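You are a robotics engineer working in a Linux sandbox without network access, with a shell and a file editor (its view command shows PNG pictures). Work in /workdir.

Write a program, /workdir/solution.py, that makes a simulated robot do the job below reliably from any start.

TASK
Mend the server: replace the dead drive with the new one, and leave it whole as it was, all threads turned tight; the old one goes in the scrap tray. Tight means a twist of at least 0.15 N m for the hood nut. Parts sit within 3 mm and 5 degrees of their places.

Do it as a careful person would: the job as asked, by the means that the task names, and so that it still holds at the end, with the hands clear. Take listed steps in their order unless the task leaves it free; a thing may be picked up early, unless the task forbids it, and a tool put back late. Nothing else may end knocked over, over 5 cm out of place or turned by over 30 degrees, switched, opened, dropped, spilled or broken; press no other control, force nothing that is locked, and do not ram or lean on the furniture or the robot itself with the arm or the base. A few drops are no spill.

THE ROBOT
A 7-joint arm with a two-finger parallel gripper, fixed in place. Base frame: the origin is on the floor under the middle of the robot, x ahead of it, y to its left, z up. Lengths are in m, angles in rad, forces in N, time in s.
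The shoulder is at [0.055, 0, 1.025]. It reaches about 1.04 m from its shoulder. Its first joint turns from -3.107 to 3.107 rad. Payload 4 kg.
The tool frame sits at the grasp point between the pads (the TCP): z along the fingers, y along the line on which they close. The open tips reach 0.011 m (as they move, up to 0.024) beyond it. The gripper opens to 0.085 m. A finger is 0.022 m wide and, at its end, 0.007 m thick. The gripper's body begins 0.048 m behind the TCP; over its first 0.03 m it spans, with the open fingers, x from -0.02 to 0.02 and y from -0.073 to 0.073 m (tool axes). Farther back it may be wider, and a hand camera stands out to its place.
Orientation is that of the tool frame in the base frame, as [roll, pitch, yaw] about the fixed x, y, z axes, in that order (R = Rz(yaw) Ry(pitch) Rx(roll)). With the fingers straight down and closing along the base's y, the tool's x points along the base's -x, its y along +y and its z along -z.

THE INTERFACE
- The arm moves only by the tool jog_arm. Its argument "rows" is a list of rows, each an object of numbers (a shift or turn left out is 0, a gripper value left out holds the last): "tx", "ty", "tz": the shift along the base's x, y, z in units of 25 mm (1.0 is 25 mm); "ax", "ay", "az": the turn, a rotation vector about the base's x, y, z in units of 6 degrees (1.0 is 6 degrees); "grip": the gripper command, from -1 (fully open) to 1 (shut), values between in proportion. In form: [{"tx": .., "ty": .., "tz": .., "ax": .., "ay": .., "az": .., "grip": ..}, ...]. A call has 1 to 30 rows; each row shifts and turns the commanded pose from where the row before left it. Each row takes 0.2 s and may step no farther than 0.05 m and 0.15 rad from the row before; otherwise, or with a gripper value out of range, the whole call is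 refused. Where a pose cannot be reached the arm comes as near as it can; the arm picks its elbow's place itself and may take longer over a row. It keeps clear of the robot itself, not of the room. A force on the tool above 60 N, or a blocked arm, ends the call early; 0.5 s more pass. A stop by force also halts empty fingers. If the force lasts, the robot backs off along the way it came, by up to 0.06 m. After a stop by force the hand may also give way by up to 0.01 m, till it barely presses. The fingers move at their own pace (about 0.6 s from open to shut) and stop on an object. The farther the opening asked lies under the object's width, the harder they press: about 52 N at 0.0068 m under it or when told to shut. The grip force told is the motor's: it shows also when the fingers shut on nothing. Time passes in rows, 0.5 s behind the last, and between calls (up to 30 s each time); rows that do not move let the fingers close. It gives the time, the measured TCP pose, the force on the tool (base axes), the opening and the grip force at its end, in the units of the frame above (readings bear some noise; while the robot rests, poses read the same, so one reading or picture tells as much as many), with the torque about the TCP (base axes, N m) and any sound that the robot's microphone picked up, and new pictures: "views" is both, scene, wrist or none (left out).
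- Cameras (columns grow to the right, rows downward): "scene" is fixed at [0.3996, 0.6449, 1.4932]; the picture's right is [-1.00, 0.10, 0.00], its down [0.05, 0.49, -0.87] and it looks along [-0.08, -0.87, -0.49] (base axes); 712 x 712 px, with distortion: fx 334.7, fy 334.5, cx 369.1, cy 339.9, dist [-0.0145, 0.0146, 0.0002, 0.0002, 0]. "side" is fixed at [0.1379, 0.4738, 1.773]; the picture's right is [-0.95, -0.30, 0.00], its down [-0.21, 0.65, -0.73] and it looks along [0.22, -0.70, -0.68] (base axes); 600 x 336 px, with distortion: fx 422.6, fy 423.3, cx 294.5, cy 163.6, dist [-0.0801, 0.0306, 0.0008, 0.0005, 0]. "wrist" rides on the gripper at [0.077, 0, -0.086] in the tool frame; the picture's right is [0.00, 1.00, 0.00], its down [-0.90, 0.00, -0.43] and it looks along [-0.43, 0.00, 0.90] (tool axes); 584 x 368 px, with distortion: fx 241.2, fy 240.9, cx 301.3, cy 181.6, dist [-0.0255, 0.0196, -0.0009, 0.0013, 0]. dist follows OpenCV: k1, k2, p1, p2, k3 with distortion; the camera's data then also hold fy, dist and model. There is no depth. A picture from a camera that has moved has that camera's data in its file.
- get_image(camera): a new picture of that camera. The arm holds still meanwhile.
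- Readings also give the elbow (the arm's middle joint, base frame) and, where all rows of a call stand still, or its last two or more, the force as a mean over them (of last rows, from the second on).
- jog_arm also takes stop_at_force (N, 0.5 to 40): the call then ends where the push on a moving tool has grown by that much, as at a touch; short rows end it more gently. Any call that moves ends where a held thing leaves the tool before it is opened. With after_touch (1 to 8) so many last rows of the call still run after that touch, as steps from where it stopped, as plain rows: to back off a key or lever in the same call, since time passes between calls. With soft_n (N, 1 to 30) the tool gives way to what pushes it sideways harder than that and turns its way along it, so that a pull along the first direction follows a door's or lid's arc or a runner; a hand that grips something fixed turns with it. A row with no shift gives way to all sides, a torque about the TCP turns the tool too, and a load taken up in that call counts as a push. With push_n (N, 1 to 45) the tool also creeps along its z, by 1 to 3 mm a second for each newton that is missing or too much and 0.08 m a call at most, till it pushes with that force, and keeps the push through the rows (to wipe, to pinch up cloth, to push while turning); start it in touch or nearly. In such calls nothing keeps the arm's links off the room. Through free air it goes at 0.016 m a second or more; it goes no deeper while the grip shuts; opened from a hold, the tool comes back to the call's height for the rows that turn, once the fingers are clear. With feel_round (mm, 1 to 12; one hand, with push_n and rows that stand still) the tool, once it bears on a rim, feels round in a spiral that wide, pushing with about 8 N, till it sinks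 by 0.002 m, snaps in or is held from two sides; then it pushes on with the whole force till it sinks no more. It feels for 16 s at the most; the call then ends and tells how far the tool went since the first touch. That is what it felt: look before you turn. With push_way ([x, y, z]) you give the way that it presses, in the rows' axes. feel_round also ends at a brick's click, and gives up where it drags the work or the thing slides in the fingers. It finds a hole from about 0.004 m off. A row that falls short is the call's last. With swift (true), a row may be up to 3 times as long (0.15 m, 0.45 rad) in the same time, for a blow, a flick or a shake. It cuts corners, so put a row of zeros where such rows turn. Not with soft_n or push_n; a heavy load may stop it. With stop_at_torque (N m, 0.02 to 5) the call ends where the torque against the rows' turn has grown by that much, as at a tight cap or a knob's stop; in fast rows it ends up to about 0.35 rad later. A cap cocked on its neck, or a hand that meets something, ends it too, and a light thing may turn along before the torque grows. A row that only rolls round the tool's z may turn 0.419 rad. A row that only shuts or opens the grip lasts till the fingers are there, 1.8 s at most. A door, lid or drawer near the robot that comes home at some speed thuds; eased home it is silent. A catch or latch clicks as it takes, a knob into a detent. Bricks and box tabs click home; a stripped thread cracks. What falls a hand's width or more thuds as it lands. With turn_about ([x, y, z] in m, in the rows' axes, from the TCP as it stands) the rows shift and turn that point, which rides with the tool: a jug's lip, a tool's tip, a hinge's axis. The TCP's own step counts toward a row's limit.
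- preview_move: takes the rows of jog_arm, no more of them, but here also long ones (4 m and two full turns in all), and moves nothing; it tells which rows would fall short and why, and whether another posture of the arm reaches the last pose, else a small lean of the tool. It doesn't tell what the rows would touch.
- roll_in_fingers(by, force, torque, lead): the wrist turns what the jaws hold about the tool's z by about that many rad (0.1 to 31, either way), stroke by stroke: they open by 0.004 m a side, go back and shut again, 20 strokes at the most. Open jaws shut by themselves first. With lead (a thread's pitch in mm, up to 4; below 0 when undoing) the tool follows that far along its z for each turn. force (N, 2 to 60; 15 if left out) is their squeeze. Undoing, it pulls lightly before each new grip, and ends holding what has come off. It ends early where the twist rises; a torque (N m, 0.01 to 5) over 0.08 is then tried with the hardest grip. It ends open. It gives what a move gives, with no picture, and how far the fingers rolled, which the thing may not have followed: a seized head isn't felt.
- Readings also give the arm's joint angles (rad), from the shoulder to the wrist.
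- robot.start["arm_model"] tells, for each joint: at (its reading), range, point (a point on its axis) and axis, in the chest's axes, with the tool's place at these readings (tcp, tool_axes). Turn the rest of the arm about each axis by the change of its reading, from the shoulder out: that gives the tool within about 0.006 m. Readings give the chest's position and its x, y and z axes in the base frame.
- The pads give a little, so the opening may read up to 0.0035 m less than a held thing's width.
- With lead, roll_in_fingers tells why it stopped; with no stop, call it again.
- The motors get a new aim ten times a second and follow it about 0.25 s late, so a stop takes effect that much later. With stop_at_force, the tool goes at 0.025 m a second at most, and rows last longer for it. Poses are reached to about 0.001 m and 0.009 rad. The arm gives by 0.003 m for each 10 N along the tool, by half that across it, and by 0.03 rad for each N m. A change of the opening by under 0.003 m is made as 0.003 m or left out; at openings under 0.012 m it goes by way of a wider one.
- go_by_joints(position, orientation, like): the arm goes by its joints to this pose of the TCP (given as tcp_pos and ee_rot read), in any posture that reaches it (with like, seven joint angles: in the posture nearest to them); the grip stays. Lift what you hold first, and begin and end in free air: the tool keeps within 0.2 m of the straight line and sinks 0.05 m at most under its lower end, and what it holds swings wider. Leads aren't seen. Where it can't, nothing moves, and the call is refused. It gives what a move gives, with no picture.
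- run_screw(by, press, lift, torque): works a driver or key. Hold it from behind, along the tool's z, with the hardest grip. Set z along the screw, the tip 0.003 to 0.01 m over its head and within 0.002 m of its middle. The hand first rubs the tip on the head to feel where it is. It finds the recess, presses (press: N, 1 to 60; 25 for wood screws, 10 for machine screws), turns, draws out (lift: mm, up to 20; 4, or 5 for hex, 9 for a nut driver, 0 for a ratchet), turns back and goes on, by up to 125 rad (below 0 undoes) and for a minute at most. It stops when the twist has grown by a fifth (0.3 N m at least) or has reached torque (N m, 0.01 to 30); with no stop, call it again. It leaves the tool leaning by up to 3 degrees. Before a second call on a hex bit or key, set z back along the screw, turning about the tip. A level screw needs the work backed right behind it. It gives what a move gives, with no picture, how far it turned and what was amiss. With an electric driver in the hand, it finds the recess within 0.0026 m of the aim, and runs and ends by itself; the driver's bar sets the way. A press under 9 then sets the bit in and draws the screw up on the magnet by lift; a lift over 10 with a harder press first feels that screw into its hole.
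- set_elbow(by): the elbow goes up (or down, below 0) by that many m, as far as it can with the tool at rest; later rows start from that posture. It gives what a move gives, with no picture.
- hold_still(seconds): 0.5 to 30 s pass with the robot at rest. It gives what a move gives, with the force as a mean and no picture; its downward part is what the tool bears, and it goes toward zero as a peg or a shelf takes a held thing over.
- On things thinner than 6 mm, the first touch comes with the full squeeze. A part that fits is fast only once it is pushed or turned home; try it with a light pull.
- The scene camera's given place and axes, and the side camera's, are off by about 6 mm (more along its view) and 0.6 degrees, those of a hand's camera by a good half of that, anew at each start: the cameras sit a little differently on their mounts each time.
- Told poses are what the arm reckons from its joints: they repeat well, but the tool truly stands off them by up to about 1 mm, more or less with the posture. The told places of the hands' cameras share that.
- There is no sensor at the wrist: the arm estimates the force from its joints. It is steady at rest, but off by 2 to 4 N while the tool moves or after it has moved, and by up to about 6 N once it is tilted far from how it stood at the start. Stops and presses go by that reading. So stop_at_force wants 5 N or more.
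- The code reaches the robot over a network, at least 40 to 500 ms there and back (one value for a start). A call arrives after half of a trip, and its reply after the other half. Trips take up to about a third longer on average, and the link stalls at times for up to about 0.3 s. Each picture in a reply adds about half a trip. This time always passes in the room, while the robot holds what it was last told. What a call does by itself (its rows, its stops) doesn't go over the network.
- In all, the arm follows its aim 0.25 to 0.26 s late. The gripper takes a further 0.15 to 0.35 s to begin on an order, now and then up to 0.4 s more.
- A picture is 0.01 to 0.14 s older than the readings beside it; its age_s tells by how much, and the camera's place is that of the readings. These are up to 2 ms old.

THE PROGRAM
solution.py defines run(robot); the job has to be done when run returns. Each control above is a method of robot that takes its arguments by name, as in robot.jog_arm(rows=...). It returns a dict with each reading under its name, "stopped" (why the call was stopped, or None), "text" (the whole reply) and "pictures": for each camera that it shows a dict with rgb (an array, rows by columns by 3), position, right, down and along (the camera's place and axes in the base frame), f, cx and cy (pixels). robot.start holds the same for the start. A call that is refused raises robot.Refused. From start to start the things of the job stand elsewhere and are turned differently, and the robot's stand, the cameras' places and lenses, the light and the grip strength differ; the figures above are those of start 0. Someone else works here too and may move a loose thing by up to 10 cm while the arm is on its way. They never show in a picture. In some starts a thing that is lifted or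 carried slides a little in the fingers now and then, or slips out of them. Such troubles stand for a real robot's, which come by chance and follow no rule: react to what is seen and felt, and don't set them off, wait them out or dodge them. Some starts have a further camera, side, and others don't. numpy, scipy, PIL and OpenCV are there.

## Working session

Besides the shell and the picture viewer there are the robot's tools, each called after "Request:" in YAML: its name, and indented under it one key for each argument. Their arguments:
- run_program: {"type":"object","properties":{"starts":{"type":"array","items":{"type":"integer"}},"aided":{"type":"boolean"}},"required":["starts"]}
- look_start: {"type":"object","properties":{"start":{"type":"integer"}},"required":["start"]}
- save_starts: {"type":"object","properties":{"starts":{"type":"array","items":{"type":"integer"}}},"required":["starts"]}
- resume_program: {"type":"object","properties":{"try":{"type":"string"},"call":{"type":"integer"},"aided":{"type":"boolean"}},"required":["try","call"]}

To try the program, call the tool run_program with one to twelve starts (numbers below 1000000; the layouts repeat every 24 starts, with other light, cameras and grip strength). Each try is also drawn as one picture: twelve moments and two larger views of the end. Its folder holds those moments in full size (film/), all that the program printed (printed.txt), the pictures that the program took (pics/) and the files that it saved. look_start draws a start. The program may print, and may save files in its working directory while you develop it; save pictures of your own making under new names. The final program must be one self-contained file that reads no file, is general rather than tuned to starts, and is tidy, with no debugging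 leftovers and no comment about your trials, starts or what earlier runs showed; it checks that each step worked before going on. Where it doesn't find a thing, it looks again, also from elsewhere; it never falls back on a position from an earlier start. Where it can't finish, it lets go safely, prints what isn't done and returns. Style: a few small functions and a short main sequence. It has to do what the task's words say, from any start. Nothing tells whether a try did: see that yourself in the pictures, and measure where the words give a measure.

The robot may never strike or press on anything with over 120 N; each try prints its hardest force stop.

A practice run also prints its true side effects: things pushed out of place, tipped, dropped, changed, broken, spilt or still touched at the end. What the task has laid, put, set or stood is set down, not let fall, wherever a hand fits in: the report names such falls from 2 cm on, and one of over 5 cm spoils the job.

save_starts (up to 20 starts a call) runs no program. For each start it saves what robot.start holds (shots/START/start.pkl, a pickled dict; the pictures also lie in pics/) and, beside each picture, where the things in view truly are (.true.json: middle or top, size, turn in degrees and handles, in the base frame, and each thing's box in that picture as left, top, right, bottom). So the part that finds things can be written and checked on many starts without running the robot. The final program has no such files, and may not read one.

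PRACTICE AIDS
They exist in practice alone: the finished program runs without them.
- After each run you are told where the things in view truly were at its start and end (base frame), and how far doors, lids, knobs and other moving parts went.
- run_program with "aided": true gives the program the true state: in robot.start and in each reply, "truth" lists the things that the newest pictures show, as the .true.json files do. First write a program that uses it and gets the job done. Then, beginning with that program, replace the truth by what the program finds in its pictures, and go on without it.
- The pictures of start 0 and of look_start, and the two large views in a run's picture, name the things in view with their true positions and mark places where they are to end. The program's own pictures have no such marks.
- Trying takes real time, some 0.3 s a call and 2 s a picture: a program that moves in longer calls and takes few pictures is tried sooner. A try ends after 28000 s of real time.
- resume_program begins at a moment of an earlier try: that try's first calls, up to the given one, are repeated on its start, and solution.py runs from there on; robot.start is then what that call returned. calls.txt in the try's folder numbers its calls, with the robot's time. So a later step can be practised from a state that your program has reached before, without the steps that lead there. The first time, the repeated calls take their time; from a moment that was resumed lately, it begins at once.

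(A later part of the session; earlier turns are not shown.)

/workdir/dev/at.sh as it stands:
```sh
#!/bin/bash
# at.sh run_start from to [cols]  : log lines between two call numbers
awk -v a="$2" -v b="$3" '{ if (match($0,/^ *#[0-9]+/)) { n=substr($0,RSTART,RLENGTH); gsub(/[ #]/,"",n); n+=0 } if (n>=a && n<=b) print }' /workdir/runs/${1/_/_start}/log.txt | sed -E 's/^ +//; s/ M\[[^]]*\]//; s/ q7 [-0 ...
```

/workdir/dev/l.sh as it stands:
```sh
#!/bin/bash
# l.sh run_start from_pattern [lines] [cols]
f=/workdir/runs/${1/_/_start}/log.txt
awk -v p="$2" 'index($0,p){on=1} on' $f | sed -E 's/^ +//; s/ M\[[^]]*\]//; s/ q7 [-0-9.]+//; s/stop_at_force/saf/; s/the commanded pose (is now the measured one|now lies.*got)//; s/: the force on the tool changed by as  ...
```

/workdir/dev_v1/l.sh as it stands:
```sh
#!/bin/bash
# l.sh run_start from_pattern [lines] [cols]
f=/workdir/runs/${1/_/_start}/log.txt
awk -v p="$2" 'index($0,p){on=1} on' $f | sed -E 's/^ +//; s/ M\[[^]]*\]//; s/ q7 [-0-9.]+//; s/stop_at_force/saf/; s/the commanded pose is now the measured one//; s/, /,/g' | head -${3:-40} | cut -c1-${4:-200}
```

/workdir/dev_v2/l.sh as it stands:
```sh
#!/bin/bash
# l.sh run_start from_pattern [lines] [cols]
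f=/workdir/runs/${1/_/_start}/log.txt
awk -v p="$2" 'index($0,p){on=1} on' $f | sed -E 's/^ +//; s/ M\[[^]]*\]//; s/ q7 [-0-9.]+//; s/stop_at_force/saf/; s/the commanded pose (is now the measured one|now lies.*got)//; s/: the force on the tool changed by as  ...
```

```bash
cd /workdir && grep -n "> take_new_drive" runs/021_start38/log.txt | head -1; dev/l.sh 021_38 "> take_new_drive" 95 170 | grep -v "get_image\|^best" | cut -c1-150 | head -70
```

```text
454:  > take_new_drive
> take_new_drive
> find_new_drive
> find new drive _ 0.1000 None 0.8000
#300 t1033 jog_arm x10  p[0.3315,0.3956,1.1706] F[1.1,-0.6,0.9] gap 0.0853 gf 0.1 
#303 t1038 jog_arm x14  p[0.5988,0.5284,0.9569] F[0.1,-0.8,0.7] gap 0.0853 gf 0.0 
< find <0.6309,0.5564,0.7464 y-179.6 t0.000>
< find_new_drive <0.6309,0.5564,0.7464 y0.4 t0.000>
> take new drive <0.6309,0.5564,0.7464 y0.4 t0.000> [(84,6)] <0.0000,0.0000,0.0930 y0.0 t0.450> 0.0720 0.0600
> line_up <0.6309,0.5564,0.7464 y0.4 t0.000> [(84,6)] <0.0000,0.0000,0.0930 y0.0 t0.450> 0.0600
#306 t1044 jog_arm x13  p[0.6045,0.5576,0.925] F[0.8,-0.2,-0.2] gap 0.0853 gf 0.0 
#307 t1046 jog_arm x7 saf=12 p[0.6044,0.5565,0.8935] F[0.9,-0.5,1.1] gap 0.0853 gf 0.0 
fit (<0.6311,0.5560,0.7464 y0.5 t0.000>,1.0000) 
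#309 t1048 jog_arm x1  p[0.6054,0.5555,0.8933] F[0.5,-0.2,0.5] gap 0.0853 gf 0.1 
< line_up <0.6311,0.5560,0.7464 y0.5 t0.000>
#310 t1053 jog_arm x20 saf=8 p[0.6306,0.5558,0.8396] F[0.4,-1.3,0.6] gap 0.0853 gf 0.0 
#311 t1055 jog_arm grip=1.00  p[0.6307,0.5555,0.8398] F[1.0,-2.7,0.1] gap 0.072 gf 33.4 
TRUTH new drive [0.631,0.556,0.802] y0.0 t0
#312 t1057 hold_still seconds=0.5 p[0.6307,0.5555,0.8398] F[1.1,-2.6,0.1] gap 0.072 gf 33.5 
< take <0.6311,0.5560,0.7464 y0.5 t0.000>
> lift 0.0400
#313 t1059 jog_arm x9 saf=15 p[0.6311,0.5559,0.8738] F[0.0,-1.5,-1.7] gap 0.072 gf 34.0 
TRUTH new drive [0.631,0.556,0.836] y0.0 t0
< take_new_drive False
> park <0.6315,0.5564,0.7804 y0.5 t0.000>
> free_spot <0.6315,0.5564,0.7804 y0.5 t0.000> [(8,3)] 0.0450
< free_spot <0.2900,0.4050,0.7408 y0.5 t0.000>
TRUTH new drive [0.631,0.556,0.835] y0.0 t0
#315 t1067 jog_arm x30  p[0.3073,0.4186,0.995] F[0.8,0.2,-2.3] gap 0.072 gf 33.6 
TRUTH new drive [0.308,0.418,0.957] y0.0 t0
#316 t1069 jog_arm x4  p[0.2892,0.4052,0.9946] F[0.7,-0.3,-1.6] gap 0.072 gf 33.9 
TRUTH new drive [0.289,0.405,0.957] y0.0 t0
TRUTH new drive [0.29,0.405,0.957] y0.0 t0
> free_spot <0.6315,0.5564,0.7804 y0.5 t0.000> [(8,3)] 0.0450
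< free_spot <0.3200,0.3950,0.7408 y0.5 t0.000>
TRUTH new drive [0.29,0.405,0.956] y0.0 t0
#319 t1072 jog_arm x5  p[0.3199,0.3938,0.994] F[-0.6,-0.6,-2.8] gap 0.072 gf 33.5 
TRUTH new drive [0.32,0.394,0.956] y0.0 t0
#320 t1073 jog_arm x1 saf=12 p[0.3193,0.3942,0.9941] F[-0.7,-0.7,-2.7] gap 0.072 gf 34.0 
> free_spot <0.6315,0.5564,0.7804 y0.5 t0.000> [(8,3)] 0.0450
< free_spot <0.1650,0.4050,0.7408 y0.5 t0.000>
#323 t1079 jog_arm x18  p[0.1648,0.4045,0.9946] F[1.0,-0.2,-1.6] gap 0.072 gf 33.8 
TRUTH new drive [0.165,0.404,0.957] y0.0 t0
#324 t1080 jog_arm x1 saf=12 p[0.1648,0.4046,0.9946] F[1.0,-0.3,-1.6] gap 0.072 gf 33.6 
TRUTH new drive [0.165,0.405,0.957] y0.0 t0
> free_spot <0.6315,0.5564,0.7804 y0.5 t0.000> [(8,3)] 0.0450
< free_spot <0.0500,0.4150,0.7408 y0.5 t0.000>
#327 t1086 jog_arm x14  p[0.0493,0.4148,0.9943] F[1.2,-0.5,-2.5] gap 0.072 gf 33.8 
TRUTH new drive [0.049,0.415,0.956] y0.0 t0
#328 t1087 jog_arm x1 saf=12 p[0.0496,0.4147,0.9945] F[1.2,-0.5,-2.6] gap 0.072 gf 34.2 
TRUTH new drive [0.05,0.415,0.956] y0.0 t0
> check_load
#332 t1092 jog_arm x5  p[0.0439,0.4146,0.9916] F[-0.7,-0.8,-1.5] gap 0.072 gf 33.1 
TRUTH new drive [0.051,0.415,0.954] y0.0 t10
#333 t1098 jog_arm x29 saf=12 p[0.0443,0.4148,0.8494] F[0.5,-0.3,-1.8] gap 0.072 gf 33.7 
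TRUTH new drive [0.051,0.415,0.812] y0.0 t10
> lower <0.0500,0.4150,0.7408 y0.5 t0.000> 0.0200
#334 t1100 jog_arm x1  p[0.0444,0.4148,0.8498] F[0.5,-0.3,-1.8] gap 0.072 gf 33.9 
#335 t1103 jog_arm x17 saf=6 p[0.0439,0.4146,0.835] F[-0.1,0.5,-0.1] gap 0.072 gf 33.4 stopped in row 11; 
TRUTH new drive [0.051,0.414,0.798] y0.0 t10
#336 t1105 jog_arm x8 saf=6 p[0.0436,0.4144,0.8349] F[-0.1,0.6,0.1] gap 0.072 gf 33.5 stopped in row 3; 
TRUTH new drive [0.05,0.414,0.798] y0.0 t10
< lower 0.0036
> let_go
#337 t1106 jog_arm grip=-1.00  p[0.0436,0.4145,0.8349] F[0.0,0.6,-0.1] gap 0.0853 gf 0.0 
TRUTH new drive [-0.005,0.414,0.747] y-180.0 t90
#338 t1108 jog_arm x6  p[0.0203,0.4143,0.8678] F[0.6,-0.4,0.0] gap 0.0853 gf 0.1 
> take_new_drive
> find_new_drive
> find new drive _ 0.1000 <0.0499,0.4149,0.7443 y0.4 t0.005> 0.8000
#340 t1116 jog_arm x30  p[0.0497,0.3744,0.9564] F[0.7,-0.4,0.6] gap 0.0853 gf 0.1 
```

```bash
cd /workdir && dev/at.sh 021_39 0 30 150| grep -v "^#.* x[0-9]\|TRUTH" | head -40 | tr '\n' ' '; echo; dev/at.sh 021_45 205 231 150| grep -v "^#.* x[0-9]\|TRUTH" | tr '\n' ' ' ; echo;  dev/at.sh 021_47 300 329 150| grep -v "^#.* x[0-9]\|TRUTH" | tr '\n' ' '
```

```text
> survey #4 get_image  best (<0.4047,-0.5690,0.8241 y41.1 t0.000>,0.9394) #7 get_image  best (<0.4043,-0.5697,0.8242 y41.1 t0.000>,0.9906) > feel_bench > map_bench #10 get_image  #13 get_image  #16 get_image  > free_spot <0.4043,-0.5697,0.7412 y-138.9 t0.000> [(8,3)] 0.0350 < free_spot <0.3400,-0.4600,0.7412 y-138.9 t0.000> #17 t27 grip=0.15  p[0.0572,-0.4801,1.1713] F[-2.1,-0.3,0.1] gap 0.0364 gf 0.1  > roomiest <0.3400,-0.4600,0.7412 y-138.9 t0.000> 0.0500 < roomiest <0.0000,0.0000,0.0500 y-30.0 t0.000> > calibrate > find_server > find server _ 0.1300 <0.4043,-0.5697,0.7407 y-138.9 t0.000> #29 t59 grip=-1.00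  p[0.3822,-0.5335,0.9577] F[-1.2,0.6,0.3] gap 0.0853 gf 0.1  #30 get_image  
#206 t747 grip=-1.00  p[0.4054,-0.3328,1.1698] F[-2.0,-0.7,1.5] gap 0.0852 gf 0.0  #207 get_image  #210 get_image  #213 get_image  > find_tray > find scrap tray _ 0.1300 None 0.8500 #216 get_image  #219 get_image  best (<0.6768,-0.3262,0.7398 y45.0 t0.000>,0.8245) #222 get_image  #225 get_image  best (<0.6761,-0.3257,0.7398 y44.8 t0.000>,0.8206) #228 get_image  #231 get_image  best (<0.6764,-0.3261,0.7398 y44.4 t0.000>,0.8178) ! find the scrap tray is not to be seen > free_hand > scrap_dead_drive > map_bench 
< line_up <0.3173,-0.6023,0.7457 y-134.9 t0.000> #302 t890 grip=1.00  p[0.3175,-0.6016,0.8379] F[-0.3,1.6,0.0] gap 0.0721 gf 36.4  #303 t891 hold_still seconds=0.5 p[0.3175,-0.6016,0.8379] F[-0.3,1.6,0.0] gap 0.0721 gf 37.6  < take <0.3173,-0.6023,0.7457 y-134.9 t0.000> > lift 0.0400 < take_new_drive True > find_case > find open case _ 0.1300 <0.4483,-0.5230,0.7401 y-136.9 t0.000> 0.6000 #308 get_image  #311 get_image  #314 get_image  #317 get_image  best (None,0) #320 get_image  best (None,0) #323 get_image  #326 get_image  best (None,0) #329 get_image  best (None,0) ! find the open case is not to be seen > free_hand > lift 0.1600 
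```

```bash
cd /workdir; wc -l dev/head.py dev/geo.py dev/view.py dev/parts.py dev/arm.py dev/job.py dev/wrap.py; cat dev/head.py dev/geo.py dev/view.py
```

```text
    1 dev/head.py
   83 dev/geo.py
  195 dev/view.py
  147 dev/parts.py
  208 dev/arm.py
  632 dev/job.py
  159 dev/wrap.py
 1425 total
"""Mend the server: nuts off, hood off, dead drive to the scrap tray, new drive in, hood on, nuts tight."""
from collections import namedtuple
from itertools import chain, product

import cv2
import numpy as np
from scipy import ndimage
from scipy.optimize import minimize
from scipy.signal import fftconvolve
from scipy.spatial.transform import Rotation

# ---------------------------------------------------------------- geometry


def frame(xyz=(0, 0, 0), turn=(0, 0, 0)):
    """A 4x4 pose from a place and a rotation vector."""
    pose = np.eye(4)
    pose[:3, :3] = Rotation.from_rotvec(turn).as_matrix()
    pose[:3, 3] = xyz
    return pose


def level(xyz, yaw):
    return frame(xyz, (0, 0, yaw))


def shifted(pose, x=0.0, y=0.0, z=0.0):
    """The pose moved along the base's axes."""
    return frame((x, y, z)) @ pose


def apply(pose, points):
    return np.asarray(points, float) @ pose[:3, :3].T + pose[:3, 3]


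def yaw_of(pose):
    return np.arctan2(pose[1, 0], pose[0, 0])


def turn_of(matrix):
    return Rotation.from_matrix(matrix[:3, :3]).as_rotvec()


def tilt_of(pose):
    return np.arccos(np.clip(pose[2, 2], -1, 1))


def wrap(angle, period=2 * np.pi):
    return (angle + period / 2) % period - period / 2


def apart(a, b):
    """The level distance between two poses."""
    return np.linalg.norm(a[:2, 3] - b[:2, 3])


def box(half_x, half_y, low, high):
    return np.array([(x, y, z) for x in (-half_x, half_x) for y in (-half_y, half_y) for z in (low, high)])


def edge(a, b, step=0.003):
    """Points along a straight edge, each with the edge's direction."""
    a, b = np.array(a, float), np.array(b, float)
    length = np.linalg.norm(b - a)
    count = max(3, int(length / step))
    shares = np.linspace(0.1, 0.9, count)[:, None]
    return np.hstack([a + shares * (b - a), np.tile((b - a) / length, (count, 1))])


def rectangle(half_x, half_y, z, x=0.0, step=0.003):
    corners = [(x + i * half_x, j * half_y, z) for i, j in ((-1, -1), (1, -1), (1, 1), (-1, 1))]
    return np.vstack([edge(corners[i - 1], corners[i], step) for i in range(4)])


def circle(radius, z, x=0.0, count=32):
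    angles = np.linspace(0, 2 * np.pi, count, endpoint=False)
    cos, sin = np.cos(angles), np.sin(angles)
    return np.column_stack([x + radius * cos, radius * sin, np.full(count, z), -sin, cos, 0 * cos])


def tip_reach(gap):
    """How far the finger tips stand beyond the TCP at this opening."""
    return 0.024 - 0.057 * (1 - np.sqrt(1 - (gap / 0.114 - 0.1) ** 2))


# ---------------------------------------------------------------- pictures


class View:
    """One picture with its camera. `mount` corrects the camera's told pose, in the camera's axes."""

    def __init__(self, picture, mount=np.eye(4), tool=None, gap=None, held=()):
        self.rgb = picture["rgb"].astype(np.float32)
        self.told = np.eye(4)
        self.told[:3] = np.column_stack([picture[key] for key in ("right", "down", "along", "position")])
        self.mount, self.tool = mount, tool
        self.lens = np.array([[picture["f"], 0, picture["cx"]],
                              [0, picture.get("fy", picture["f"]), picture["cy"]], [0, 0, 1]])
        self.dist = np.array(picture.get("dist", np.zeros(5)), float)
        self.smooth = cv2.GaussianBlur(self.rgb, (0, 0), 0.8)
        self.grey, log = self.smooth.mean(axis=2), np.log(self.smooth + 8)
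        self.tint = np.dstack([log[..., 1] - log[..., 0], log[..., 1] - log[..., 2]])
        self.clear = np.ones(self.rgb.shape[:2], np.uint8)
        if tool is not None:
            for part in hand_parts(gap) + list(held):
                cv2.fillConvexPoly(self.clear, self.outline(apply(tool, part)).round().astype(np.int32), 0)

    @property
    def camera(self):
        return self.told @ self.mount

    def project(self, points, mount=None):
        camera = self.camera if mount is None else self.told @ mount
        local = (np.asarray(points) - camera[:3, 3]) @ camera[:3, :3]
        x, y = np.clip(local[..., :2] / np.maximum(local[..., 2:], 1e-3), -3, 3).T
        k1, k2, p1, p2 = self.dist[:4]
        square = np.minimum(x * x + y * y, 3.0)
        scale = 1 + k1 * square + k2 * square ** 2
        u = x * scale + 2 * p1 * x * y + p2 * (square + 2 * x * x)
        v = y * scale + 2 * p2 * x * y + p1 * (square + 2 * y * y)
        return np.stack([u.T, v.T], -1) * self.lens[[0, 1], [0, 1]] + self.lens[:2, 2]

    def span(self, length, z):
        """How many pixels a length covers at height z under the camera."""
        return int(length * self.lens[0, 0] / max(self.camera[2, 3] - z, 0.05))

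    def outline(self, points):
        return cv2.convexHull(self.project(points).astype(np.float32))[:, 0]

    def on_plane(self, pixels, z):
        """Where the pixels' rays meet the level plane at height z."""
        flat = cv2.undistortPoints(np.asarray(pixels, float).reshape(-1, 1, 2), self.lens, self.dist)[:, 0]
        rays = np.column_stack([flat, np.ones(len(flat))]) @ self.camera[:3, :3].T
        eye = self.camera[:3, 3]
        return eye + rays * ((z - eye[2]) / np.minimum(rays[:, 2:], -1e-3))

    def sample(self, image, pixels, order=cv2.INTER_LINEAR):
        """The image's values at an array of pixels; zero outside the picture."""
        grid = pixels.reshape(-1, pixels.shape[-2], 2).astype(np.float32)
        values = cv2.remap(image, grid, None, order, borderMode=cv2.BORDER_CONSTANT)
        return values.reshape(pixels.shape[:-1] + image.shape[2:])

    def sees(self, pixels):
        return self.sample(self.clear, pixels, cv2.INTER_NEAREST) > 0

    def read(self, image, points):
        """The image's values at those of the points that are in sight."""
        pixels = self.project(points)
        return self.sample(np.float32(image), pixels)[self.sees(pixels)]


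def hand_parts(gap):
    """Convex pieces of the gripper, in the tool frame."""
    tip, parts = tip_reach(gap), [box(0.017, 0.04, -0.06, -0.047)]
    for side in (-1, 1):
        pad = box(0.0125, 0.006, tip - 0.04, tip + 0.001) + (0, side * (gap / 2 + 0.005), 0)
        joint = box(0.015, 0.016, tip - 0.05, tip - 0.037) + (0, side * (gap / 2 + 0.015), 0)
        knuckle = box(0.015, 0.03, -0.08, -0.06) + (0, side * (0.035 + gap / 8), 0)
        parts += [pad, np.vstack([joint, knuckle])]
    return parts


def find_edges(view, model, pose, reach):
    """For the model's points: the picture's edge within `reach` pixels, its normal, and its weight."""
    points = apply(pose, model[:, :3])
    pixels = view.project(points)
    along = view.project(points + 1e-4 * model[:, 3:] @ pose[:3, :3].T) - pixels
    normal = along[:, ::-1] * (1, -1) / (np.linalg.norm(along, axis=1, keepdims=True) + 1e-12)
    steps = np.arange(-reach - 1, reach + 1.01, 0.5)
    line = pixels[:, None] + steps[:, None] * normal[:, None]
    colours = view.sample(view.smooth, line, cv2.INTER_CUBIC)
    slope = np.linalg.norm(colours[:, 2:] - colours[:, :-2], axis=2)
    before, here, after = slope[:, :-2], slope[:, 1:-1], slope[:, 2:]
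    peaks = (here >= before) & (here > after) & (here > 4)
    merit = peaks * np.sqrt(here) * np.exp(-(steps[2:-2] / reach) ** 2)
    at = np.arange(len(model)), merit.argmax(axis=1)
    offset = steps[2:-2][at[1]] + 0.25 * (before - after)[at] / np.minimum((before - 2 * here + after)[at], -1e-6)
    visible = view.sees(line[:, [0, len(steps) // 2, -1]]).all(axis=1)
    weight = visible * peaks[at] * np.minimum(here[at] / 15, 1)
    return pixels + (offset * peaks[at])[:, None] * normal, normal, weight, visible


def fit_edges(views, model, pose, spread, reaches=(8, 5, 3, 2, 2), mount_spread=None):
    """Lay the model's edges on those in the pictures.

    `spread` tells how far the pose may give, as three shifts and three turns in its own axes. With
    `mount_spread` the camera's mount is fitted too. Gives the pose and the share of edges that agree.
    """
    start, mount = pose, views[0].mount
    scale = np.concatenate([spread, np.zeros(6) if mount_spread is None else mount_spread])
    free, values = np.flatnonzero(scale), np.zeros(12)

    def poses(values):
        change = values * scale
        return start @ frame(change[:3], change[3:6]), mount @ frame(change[6:9], change[9:])

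    def misses(values):
        pose, mount = poses(values)
        points = apply(pose, model[:, :3])
        return np.concatenate([((view.project(points, mount) - target) * normal).sum(axis=1)
                               for view, (target, normal, _, _) in zip(views, found)])

    for reach in reaches:
        found = [find_edges(view, model, pose, reach) for view in views]
        strength = np.concatenate([each[2] for each in found])
        miss = misses(values)
        slopes = np.column_stack([(misses(values + 0.01 * np.eye(12)[i]) - miss) / 0.01 for i in free])
        step = np.zeros(len(free))
        for width in (1.0, 0.6, 0.4, 0.3, 0.25, 0.25):
            weight = strength / (1 + ((miss + slopes @ step) / (width * reach)) ** 2) ** 2
            step = -np.linalg.solve(slopes.T @ (weight[:, None] * slopes) + np.eye(len(free)),
                                    slopes.T @ (weight * miss) + values[free])
        values[free] += step
        pose, fitted = poses(values)
        for view in views:
            view.mount = fitted
    visible = np.concatenate([each[3] for each in found])
    agreeing = (np.abs(misses(values)) < 1.0) & (strength > 0)
    ways = np.tile(np.abs(model[:, 3:]).argmax(axis=1), len(views))
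    shares = [agreeing[ways == way].sum() / max(visible[ways == way].sum(), 0.3 * (ways == way).sum())
              for way in set(ways)]
    return pose, min(shares)


def blobs(mask, least=12, gap=0):
    """The pixels of each patch of a mask, largest first; pieces up to `gap` pixels apart count as one."""
    labels = ndimage.label(ndimage.maximum_filter(mask, gap + 1))[0] * mask
    patches = [np.argwhere(labels[part] == i + 1)[:, ::-1] + (part[1].start, part[0].start)
               for i, part in enumerate(ndimage.find_objects(labels))]
    return sorted((patch for patch in patches if len(patch) >= least), key=len, reverse=True)


def dark_patches(view, z, width):
    """Patches darker than their surroundings, up to `width` wide at height z."""
    size = view.span(width, z) | 1
    around = cv2.morphologyEx(view.grey, cv2.MORPH_CLOSE, cv2.getStructuringElement(cv2.MORPH_ELLIPSE, (size, size)))
    return [patch for share in (0.55, 0.75) for patch in blobs((view.grey < share * around) & (view.clear > 0))]


def rings(view, z, radius, cell=0.0015):
    """The middles of level circles of this radius at height z, the clearest first."""
    x, y = np.mgrid[-0.4:0.4:cell, -0.4:0.4:cell]
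    points = view.on_plane([view.lens[:2, 2]], z)[0] + np.dstack([x, y, 0 * x])
    pixels = view.project(points)
    along_x, along_y = np.gradient(np.log(view.sample(view.smooth, pixels) + 8), axis=(0, 1))
    slopes = ((along_x + 1j * along_y) ** 2).sum(axis=2) * view.sees(pixels)
    spokes = np.add.outer(np.arange(-10, 11), 1j * np.arange(-10, 11))
    ring = np.exp(-(np.abs(spokes) - radius / cell) ** 2 - 2j * np.angle(spokes))
    score = fftconvolve(slopes / (np.abs(slopes) + 0.002), ring / np.abs(ring).sum(), "same").real
    peaks = (score == ndimage.maximum_filter(score, 9)) & (score > 0.5)
    return points[peaks][np.argsort(-score[peaks])]


def footprint(view, patch, z):
    """The pose, length and width of the rectangle round a patch that lies at height z."""
    middle, (a, b), degrees = cv2.minAreaRect(view.on_plane(patch, z)[:, :2].astype(np.float32))
    return level((*middle, z), np.radians(degrees + 90 * (b > a))), max(a, b), min(a, b)


def match_outline(view, patch, corners, rest):
    """Shift and turn a convex body, from its pose `rest` at the origin, till it covers a patch best."""
    def filled(hull):
        return cv2.fillConvexPoly(np.zeros_like(view.clear), np.int32(hull * 16), 1, shift=4) & view.clear

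    def posed(values):
        return level((*(place[:2] + values[:2] / 10), 0), values[2]) @ shifted(rest, -middle[0], -middle[1])

    def mismatch(values):
        drawn = filled(view.outline(apply(posed(values), corners)))
        return -cv2.countNonZero(drawn & seen) / max(cv2.countNonZero(drawn | seen), 1)

    seen = filled(cv2.convexHull(patch.astype(np.float32)))
    middle = apply(rest, corners).mean(axis=0)
    place = view.on_plane([patch.mean(axis=0)], middle[2])[0]
    starts = [np.array([0, 0, yaw]) for yaw in np.arange(6) * np.pi / 3]
    fit = min((minimize(mismatch, start, method="Nelder-Mead",
                        options={"initial_simplex": np.vstack([start, start + np.diag([0.1, 0.1, 0.4])]),
                                 "xatol": 0.003, "fatol": 0.003}) for start in starts), key=lambda each: each.fun)
    return posed(fit.x), -fit.fun
```

```bash
cd /workdir; cat dev/parts.py dev/arm.py
```

```text
# ---------------------------------------------------------------- the parts
# Each part's frame lies in the middle of its foot. The server's x runs along the row of bays.

CASE_HEIGHT, HOOD_HEIGHT, POST_TOP = 0.083, 0.049, 0.129
HANDLE_LENGTH, HANDLE_WIDTH, HANDLE_HEIGHT = 0.044, 0.014, 0.018
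HOOD_TOP = CASE_HEIGHT + HOOD_HEIGHT
STUDS = (-0.064, 0.064)
BAYS, BAY_FLOOR = (-0.036, -0.012, 0.012, 0.036), 0.012
NUT_RADIUS, NUT_HEIGHT, NUT_PITCH = 0.0106, 0.013, 0.8
DRIVE_THICKNESS, DRIVE_WIDTH, DRIVE_BODY, DRIVE_HEIGHT = 0.015, 0.072, 0.1, 0.115
HOLDER_FLOOR, TRAY_FLOOR, TRAY_HEIGHT = 0.004, 0.004, 0.034

HOOD_SHAPE = box(0.081, 0.051, 0, HOOD_HEIGHT)
SERVER_SHAPE = box(0.08, 0.05, 0, HOOD_TOP)
DRIVE_SHAPE = box(0.008, 0.037, 0, DRIVE_HEIGHT)
DRIVE_HEAD = np.vstack([box(0.0075, 0.036, 0.067, DRIVE_BODY), box(0.006, 0.018, DRIVE_BODY, DRIVE_HEIGHT)])
TRAY_SHAPE = box(0.085, 0.075, 0, TRAY_HEIGHT)
NUT_SHAPE = np.vstack([circle(NUT_RADIUS, z)[:, :3] for z in (0, NUT_HEIGHT)])

HOOD_EDGES = rectangle(0.08, 0.05, HOOD_HEIGHT)
SERVER_EDGES = rectangle(0.08, 0.05, HOOD_TOP)
CASE_EDGES = np.vstack([rectangle(0.0041, 0.0155, BAY_FLOOR + DRIVE_HEIGHT, x, 0.002) for x in BAYS]
                       + [circle(0.0057, POST_TOP, x, 24) for x in STUDS]
                       + [rectangle(0.0765, 0.0465, CASE_HEIGHT, step=0.005)])
TAB_EDGES = rectangle(0.0041, 0.0155, DRIVE_HEIGHT, step=0.0012)
DRIVE_EDGES = np.vstack([TAB_EDGES] + [edge((-0.007, y, DRIVE_BODY), (0.007, y, DRIVE_BODY), 0.0012)
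                                       for y in (-0.0357, 0.0357)])


def face_edges(eye):
    """The foot and the labels' edges on that face of a drive which is turned to `eye`, a point in its frame."""
    x = np.copysign(DRIVE_THICKNESS / 2, eye[0])
    labels = ((0.025, 0.0755, 0.092), (0.027, 0.011, 0.062))
    across = [(0.033, 0.001), (0.033, 0.067)] + [(y, z) for y, low, high in labels for z in (low, high)]
    return np.vstack([edge((x, -y, z), (x, y, z), 0.002) for y, z in across]
                     + [edge((x, side * y, low), (x, side * y, high), 0.002) for y, low, high in labels for side in (-1, 1)]
                     + [edge((x, -0.0155, DRIVE_HEIGHT), (x, 0.0155, DRIVE_HEIGHT), 0.002) for x in (-0.0041, 0.0041)])


def nut_edges(eye):
    """The outline of a nut as seen from `eye`, a point in its frame."""
    foot, top = circle(NUT_RADIUS, 0.0004, count=48), circle(NUT_RADIUS, NUT_HEIGHT - 0.0004, count=48)
    wall_seen = foot[:, :2] @ eye[:2] > NUT_RADIUS ** 2
    return np.vstack([foot[wall_seen], top[~wall_seen]])


# `edges` gives what shows of a held part from a point in its frame; `room` is what it needs round it on the bench.
Part = namedtuple("Part", "name shape edges room")
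SERVER = Part("server", SERVER_SHAPE, lambda eye: SERVER_EDGES, 0.012)
HOOD = Part("hood", HOOD_SHAPE, lambda eye: HOOD_EDGES, 0.035)
NUT = Part("nut", NUT_SHAPE, nut_edges, 0.045)
DEAD_DRIVE = Part("dead drive", DRIVE_SHAPE, face_edges, 0.045)
NEW_DRIVE = Part("new drive", DRIVE_SHAPE, face_edges, 0.045)
TRAY = Part("scrap tray", TRAY_SHAPE, None, None)


def eye_in(view, pose):
    return apply(np.linalg.inv(pose), view.camera[:3, 3])


def is_orange(view):
    return (view.tint[..., 0] < -0.3) & (view.tint[..., 1] > 0.4)


def is_red(view):
    return (view.tint[..., 0] < -0.4) & (view.tint[..., 1] < 0.25) & (view.smooth[..., 0] > 50)


def is_blue(view):
    return (view.tint[..., 1] < -0.3) & (view.smooth[..., 2] > 50)


def is_green(view, bench_tint):
    tint = view.tint - bench_tint
    return ndimage.binary_opening((tint[..., 0] > 0.05) & (tint[..., 1] > 0.075), np.ones((2, 2)))


def is_bench(view, bench_tint):
    return np.linalg.norm(cv2.blur(view.tint, (3, 3)) - bench_tint, axis=2) < 0.08


def tint_round(view, pose, radii):
    """The commonest tint on rings round a pose."""
    tints = view.read(view.tint, apply(pose, np.vstack([circle(radius, 0, count=100)[:, :3] for radius in radii])))
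    if not len(tints):
        return np.zeros(2)
    alike = np.linalg.norm(tints[:, None] - tints, axis=2) < 0.04
    return tints[alike[alike.sum(axis=1).argmax()]].mean(axis=0)


def spot_hoods(view, z, z_spread=0.0):
    """Hoods with their foot near height z: a dark handle amid the right outline."""
    for patch in dark_patches(view, z + HOOD_HEIGHT, 0.04):
        handle, length, width = footprint(view, patch, z + HOOD_HEIGHT + 0.7 * HANDLE_HEIGHT)
        if 0.03 < length < 0.065 and 0.008 < width < 0.032:
            guess = level((*handle[:2, 3], z), yaw_of(handle))
            pose, share = fit_edges([view], HOOD_EDGES, guess, (0.01, 0.01, z_spread, 0, 0, 0.2))
            if apart(pose, guess) < 0.012:
                yield pose, share


def spot_servers(view):
    """Hoods at any height that stand out from a coloured ground, as their likenesses on the leaflet don't."""
    for hood, share in chain(*(spot_hoods(view, z, 0.03) for z in np.arange(0.62, 0.95, 0.025))):
        ground, top = tint_round(view, hood, (0.12, 0.15, 0.2)), tint_round(view, shifted(hood, z=HOOD_HEIGHT), (0.035,))
        if share > 0.7 and np.linalg.norm(ground - top) > 0.08:
            yield hood, share


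def spot_cases(view, z):
    """Open cases that stand at height z, by the blue of the good drives."""
    for patch in blobs(is_blue(view), 60, 4)[:3]:
        bar = footprint(view, patch, z + BAY_FLOOR + DRIVE_BODY)[0]
        guesses = [level((*bar[:2, 3], z), yaw_of(bar) + turn) @ frame((x, 0, 0))
                   for turn in (0, np.pi / 2) for x in np.arange(-0.048, 0.05, 0.006)]
        rough, _ = best(fit_edges([view], CASE_EDGES, guess, (0.01, 0.01, 0, 0, 0, 0.2), reaches=(8, 5, 3, 2))
                        for guess in guesses)
        yield fit_edges([view], CASE_EDGES, rough, (0.005, 0.005, 0, 0, 0, 0.1), reaches=(3, 2, 2))


def spot_standing_drives(view, mask, z):
    for patch in blobs(mask, 40, view.span(0.035, z + DRIVE_HEIGHT))[:4]:
        pose, overlap = match_outline(view, patch, DRIVE_HEAD, frame((0, 0, z)))
        if overlap > 0.4:
            guesses = [pose @ frame((x, y, 0)) for x in (0, -0.004, 0.004) for y in (0, -0.007, 0.007, -0.014, 0.014)]
            yield best(fit_edges([view], DRIVE_EDGES, guess, (0.005, 0.005, 0.003, 0, 0, 0.2), (5, 3, 2, 2))
                       for guess in guesses)


def spot_trays(view, z):
    for patch in blobs(is_orange(view), 400, 4)[:3]:
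        yield match_outline(view, patch, TRAY_SHAPE, frame((0, 0, z)))


def spot_nuts(view, z, where):
    """Nuts that lie flat at height z, at places that `where` allows."""
    guesses = [frame((x, y, z)) for x, y, _ in rings(view, z + NUT_HEIGHT, NUT_RADIUS)]
    for guess in [guess for guess in guesses[:40] if where(guess)][:6]:
        edges = np.vstack([nut_edges(eye_in(view, guess)), circle(0.0028, NUT_HEIGHT, count=12)])
        yield best(fit_edges([view], edges, shifted(guess, x, y), (0.002, 0.002, 0, 0, 0, 0), (3, 2, 2))
                   for x, y in product((0, -0.004, 0.004), repeat=2))


def best(fits):
    return max(fits, key=lambda fit: fit[1], default=(None, 0))


# ---------------------------------------------------------------- the arm

OPEN, PLAY = 0.085, 0.016
DOWN = frame(turn=(np.pi, 0, 0))


class Setback(Exception):
    """A step went wrong; it may be tried again."""


class OutOfReach(Setback):
    """The arm can't get there."""


def hand(xyz, heading=0.0, lean=0.0):
    """A tool pose: fingers down, the camera toward `heading`, the fingers leaning that way by `lean`."""
    return level(xyz, heading) @ frame(turn=(0, -lean, 0)) @ DOWN


def backed(tool, by):
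    return tool @ frame((0, 0, -by))


def step_between(a, b):
    """The shift and the turn, in the base's axes, from one pose to another."""
    return np.concatenate([b[:3, 3] - a[:3, 3], turn_of(b[:3, :3] @ a[:3, :3].T)])


def stepped(pose, step):
    return frame(pose[:3, 3] + step[:3], step[3:]) @ frame(turn=turn_of(pose))


def steps_along(poses):
    return [step_between(a, b) for a, b in zip(poses, poses[1:])]


def rows_of(steps):
    units = np.repeat([0.025, np.radians(6)], 3)
    return [dict(zip(("tx", "ty", "tz", "ax", "ay", "az"), (step / units).tolist())) for step in steps]


class Arm:
    """Moves in whole poses, and keeps track of the pose that it aims at and of what the fingers hold."""

    def __init__(self, robot):
        self.robot, self.reading = robot, robot.start
        model = robot.start["arm_model"]
        joints = np.array(model["point"])
        self.shoulder = np.array([*joints[0, :2], joints[1, 2]]) + robot.start["chest position"]
        self.span = np.linalg.norm(np.diff(joints[[1, 3, 5]], axis=0), axis=1).sum() - 0.014
        self.wrist = np.linalg.norm(model["tcp"] - joints[5])
        self.eye = apply(np.linalg.inv(self.tool), robot.start["pictures"]["wrist"]["position"])
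        self.aim, self.mount, self.sounds = self.tool, np.eye(4), ""
        self.part = self.load = self.width = None

    @property
    def tool(self):
        return frame(self.reading["tcp_pos"], Rotation.from_euler("xyz", self.reading["ee_rot"]).as_rotvec())

    @property
    def gap(self):
        return self.reading["finger_gap"]

    def do(self, control, **arguments):
        try:
            self.reading = getattr(self.robot, control)(**arguments)
        except self.robot.Refused as refusal:
            raise Setback(str(refusal))
        self.sounds += str(self.reading.get("heard", ""))
        if self.reading["stopped"] or control in ("roll_in_fingers", "set_elbow"):
            self.aim = self.tool
        if self.part and (self.gap < self.width - 0.005 or "left the tool" in self.reading["text"]):
            part, self.part = self.part, None
            raise Setback(f"the {part.name} slipped out of the fingers")
        return self.reading["stopped"] or ""

    def look(self, past_load=True):
        held = [apply(self.load, self.part.shape)] if past_load and self.part else []
        picture = self.robot.get_image(camera="wrist")["pictures"]["wrist"]
        return View(picture, self.mount, self.tool, self.gap, held)

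    def reaches(self, tool):
        return np.linalg.norm(backed(tool, self.wrist)[:3, 3] - self.shoulder) <= self.span

    def bearing(self, pose):
        x, y = pose[:2, 3] - self.shoulder[:2]
        return np.arctan2(y, x)

    def polar(self, tool, spin_near=0.0):
        """A tool pose as seen from the shoulder: bearing, radius, height, two tilts and the wrist's spin."""
        bearing = self.bearing(tool)
        turned = level((0, 0, 0), -bearing) @ tool @ DOWN
        tilt = np.cross((0, 0, 1), turned[:3, 2]) / np.sinc(tilt_of(turned) / np.pi)
        spin = spin_near + wrap(yaw_of(frame(turn=-tilt) @ turned) - spin_near)
        return np.array([bearing, np.linalg.norm(tool[:2, 3] - self.shoulder[:2]), tool[2, 3], *tilt[:2], spin])

    def unpolar(self, values):
        bearing, radius, z, tilt_x, tilt_y, spin = values
        tilted = level((*self.shoulder[:2], z), bearing) @ frame((radius, 0, 0), (tilt_x, tilt_y, 0))
        return tilted @ frame(turn=(0, 0, spin)) @ DOWN

    def spin(self, tool):
        return abs(self.polar(tool)[5])

    def in_reach(self, values, change):
        """The pose of these polar values, changed bit by bit till the arm reaches it."""
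        for count in range(100):
            tool = self.unpolar(values + count * np.array(change))
            if self.reaches(tool):
                return tool
        raise OutOfReach("a place is too far off")

    def leaned(self, tool):
        return self.in_reach(self.polar(tool), (0, -0.0005, 0, 0, -0.01, 0))

    def jog(self, steps, **options):
        """Run the steps, a row each. Gives why they were stopped, if they were."""
        for first in range(0, len(steps), 30):
            for step in steps[first:first + 30]:
                self.aim = stepped(self.aim, step)
            stopped = self.do("jog_arm", rows=rows_of(steps[first:first + 30]), **options)
            if stopped:
                return stopped
        miss = step_between(self.aim, self.tool)
        if np.linalg.norm(miss[:3]) < 0.002 and np.linalg.norm(miss[3:]) < 0.02:
            self.aim = stepped(self.aim, 0.25 * miss)
        return ""

    def move(self, target, pace=0.005, **options):
        start, step = self.aim, step_between(self.aim, target)
        count = int(max(np.linalg.norm(step[:3]) / pace, np.linalg.norm(step[3:]) / 0.06)) + 1
        stopped = self.jog([step / count] * count, **options)
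        if stopped and "row's line" in self.reading["text"]:
            gone = step_between(start, self.tool)[:3] @ step[:3] / max(step[:3] @ step[:3], 1e-12)
            self.aim = stepped(start, gone * step)
        return stopped

    def glide(self, target, pace=0.005, force=12):
        """Go straight to the target, feeling for anything in the way."""
        for _ in range(2):
            if not self.move(target, pace, stop_at_force=force):
                return
        raise Setback("something is in the way")

    def touch(self, depth, force=6, pace=0.002):
        """Go down by `depth` at most. Tells whether something was met."""
        return bool(self.move(shifted(self.aim, z=-depth), pace, stop_at_force=force))

    def path(self, corners):
        """Poses from the tool's own through corners that are given as polar values."""
        pace, poses = (0.016 if self.part else 0.028), [self.aim]
        for a, b in zip(corners, corners[1:]):
            change = np.abs(b - a)
            length = np.linalg.norm([change[0] * max(a[1], b[1]), change[1], change[2]])
            count = int(np.ceil(max(length, change[[0, 3, 4, 5]].sum() / 3.2) / pace))
            for share in np.arange(1, count + 1) / max(count, 1):
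                poses.append(self.in_reach(a + (b - a) * share ** 2 * (3 - 2 * share), (0, -0.002, 0, 0, 0, 0)))
        return poses

    def passable(self, poses):
        some = [poses[i] for i in np.unique(np.linspace(0, len(poses) - 1, 31).round().astype(int))]
        return len(some) < 2 or "robot's body" not in self.robot.preview_move(rows=rows_of(steps_along(some)))["text"]

    def travel(self, target, height):
        """Go up to `height`, round the shoulder, and down to the target; by a wider way if the robot's mast is near."""
        start, end = self.polar(self.aim, self.reading["joint angles"][6]), self.polar(target)
        floor = np.array([-np.inf, -np.inf, height, -np.inf, -np.inf, -np.inf])
        wide = np.array([end[0], 0.6, height + 0.11, 0, 0, end[5]])
        for by_way_of in ([], [wide]):
            poses = self.path([start, np.maximum(start, floor), *by_way_of, np.maximum(end, floor)])
            if self.passable(poses):
                break
        else:
            raise OutOfReach("the robot's own body is in the way")
        stopped = self.jog(steps_along(poses))
        if stopped:
            raise (OutOfReach if "robot's body" in stopped else Setback)("the arm was stopped on its way")
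        if end[2] < height:
            self.glide(target)

    def open(self, gap):
        self.part, gap = None, min(gap, OPEN)
        if abs(self.gap - gap) > 0.003:
            self.do("jog_arm", rows=[{"grip": 1 - 2 * gap / OPEN}])

    def grasp(self, part, pose, width):
        """Shut the fingers on the part at `pose`, which is `width` wide between them."""
        self.do("jog_arm", rows=[{"grip": 1.0}])
        self.do("hold_still", seconds=0.5)
        if abs(self.gap - width) > 0.004:
            self.open(max(width, self.gap) + PLAY)
            raise Setback(f"the fingers missed the {part.name}")
        self.part, self.load, self.width = part, np.linalg.inv(self.tool) @ pose, width

    @property
    def held(self):
        """The held part's pose."""
        return self.tool @ self.load

    def placing(self, pose):
        """The tool pose that puts the held part at `pose`."""
        return pose @ np.linalg.inv(self.load)

    def depth(self, tool):
        """How far the fingers, or what they hold, reach below the TCP in this pose."""
        return max(0.024, tool[2, 3] - apply(tool @ self.load, self.part.shape)[:, 2].min()) if self.part else 0.024
```

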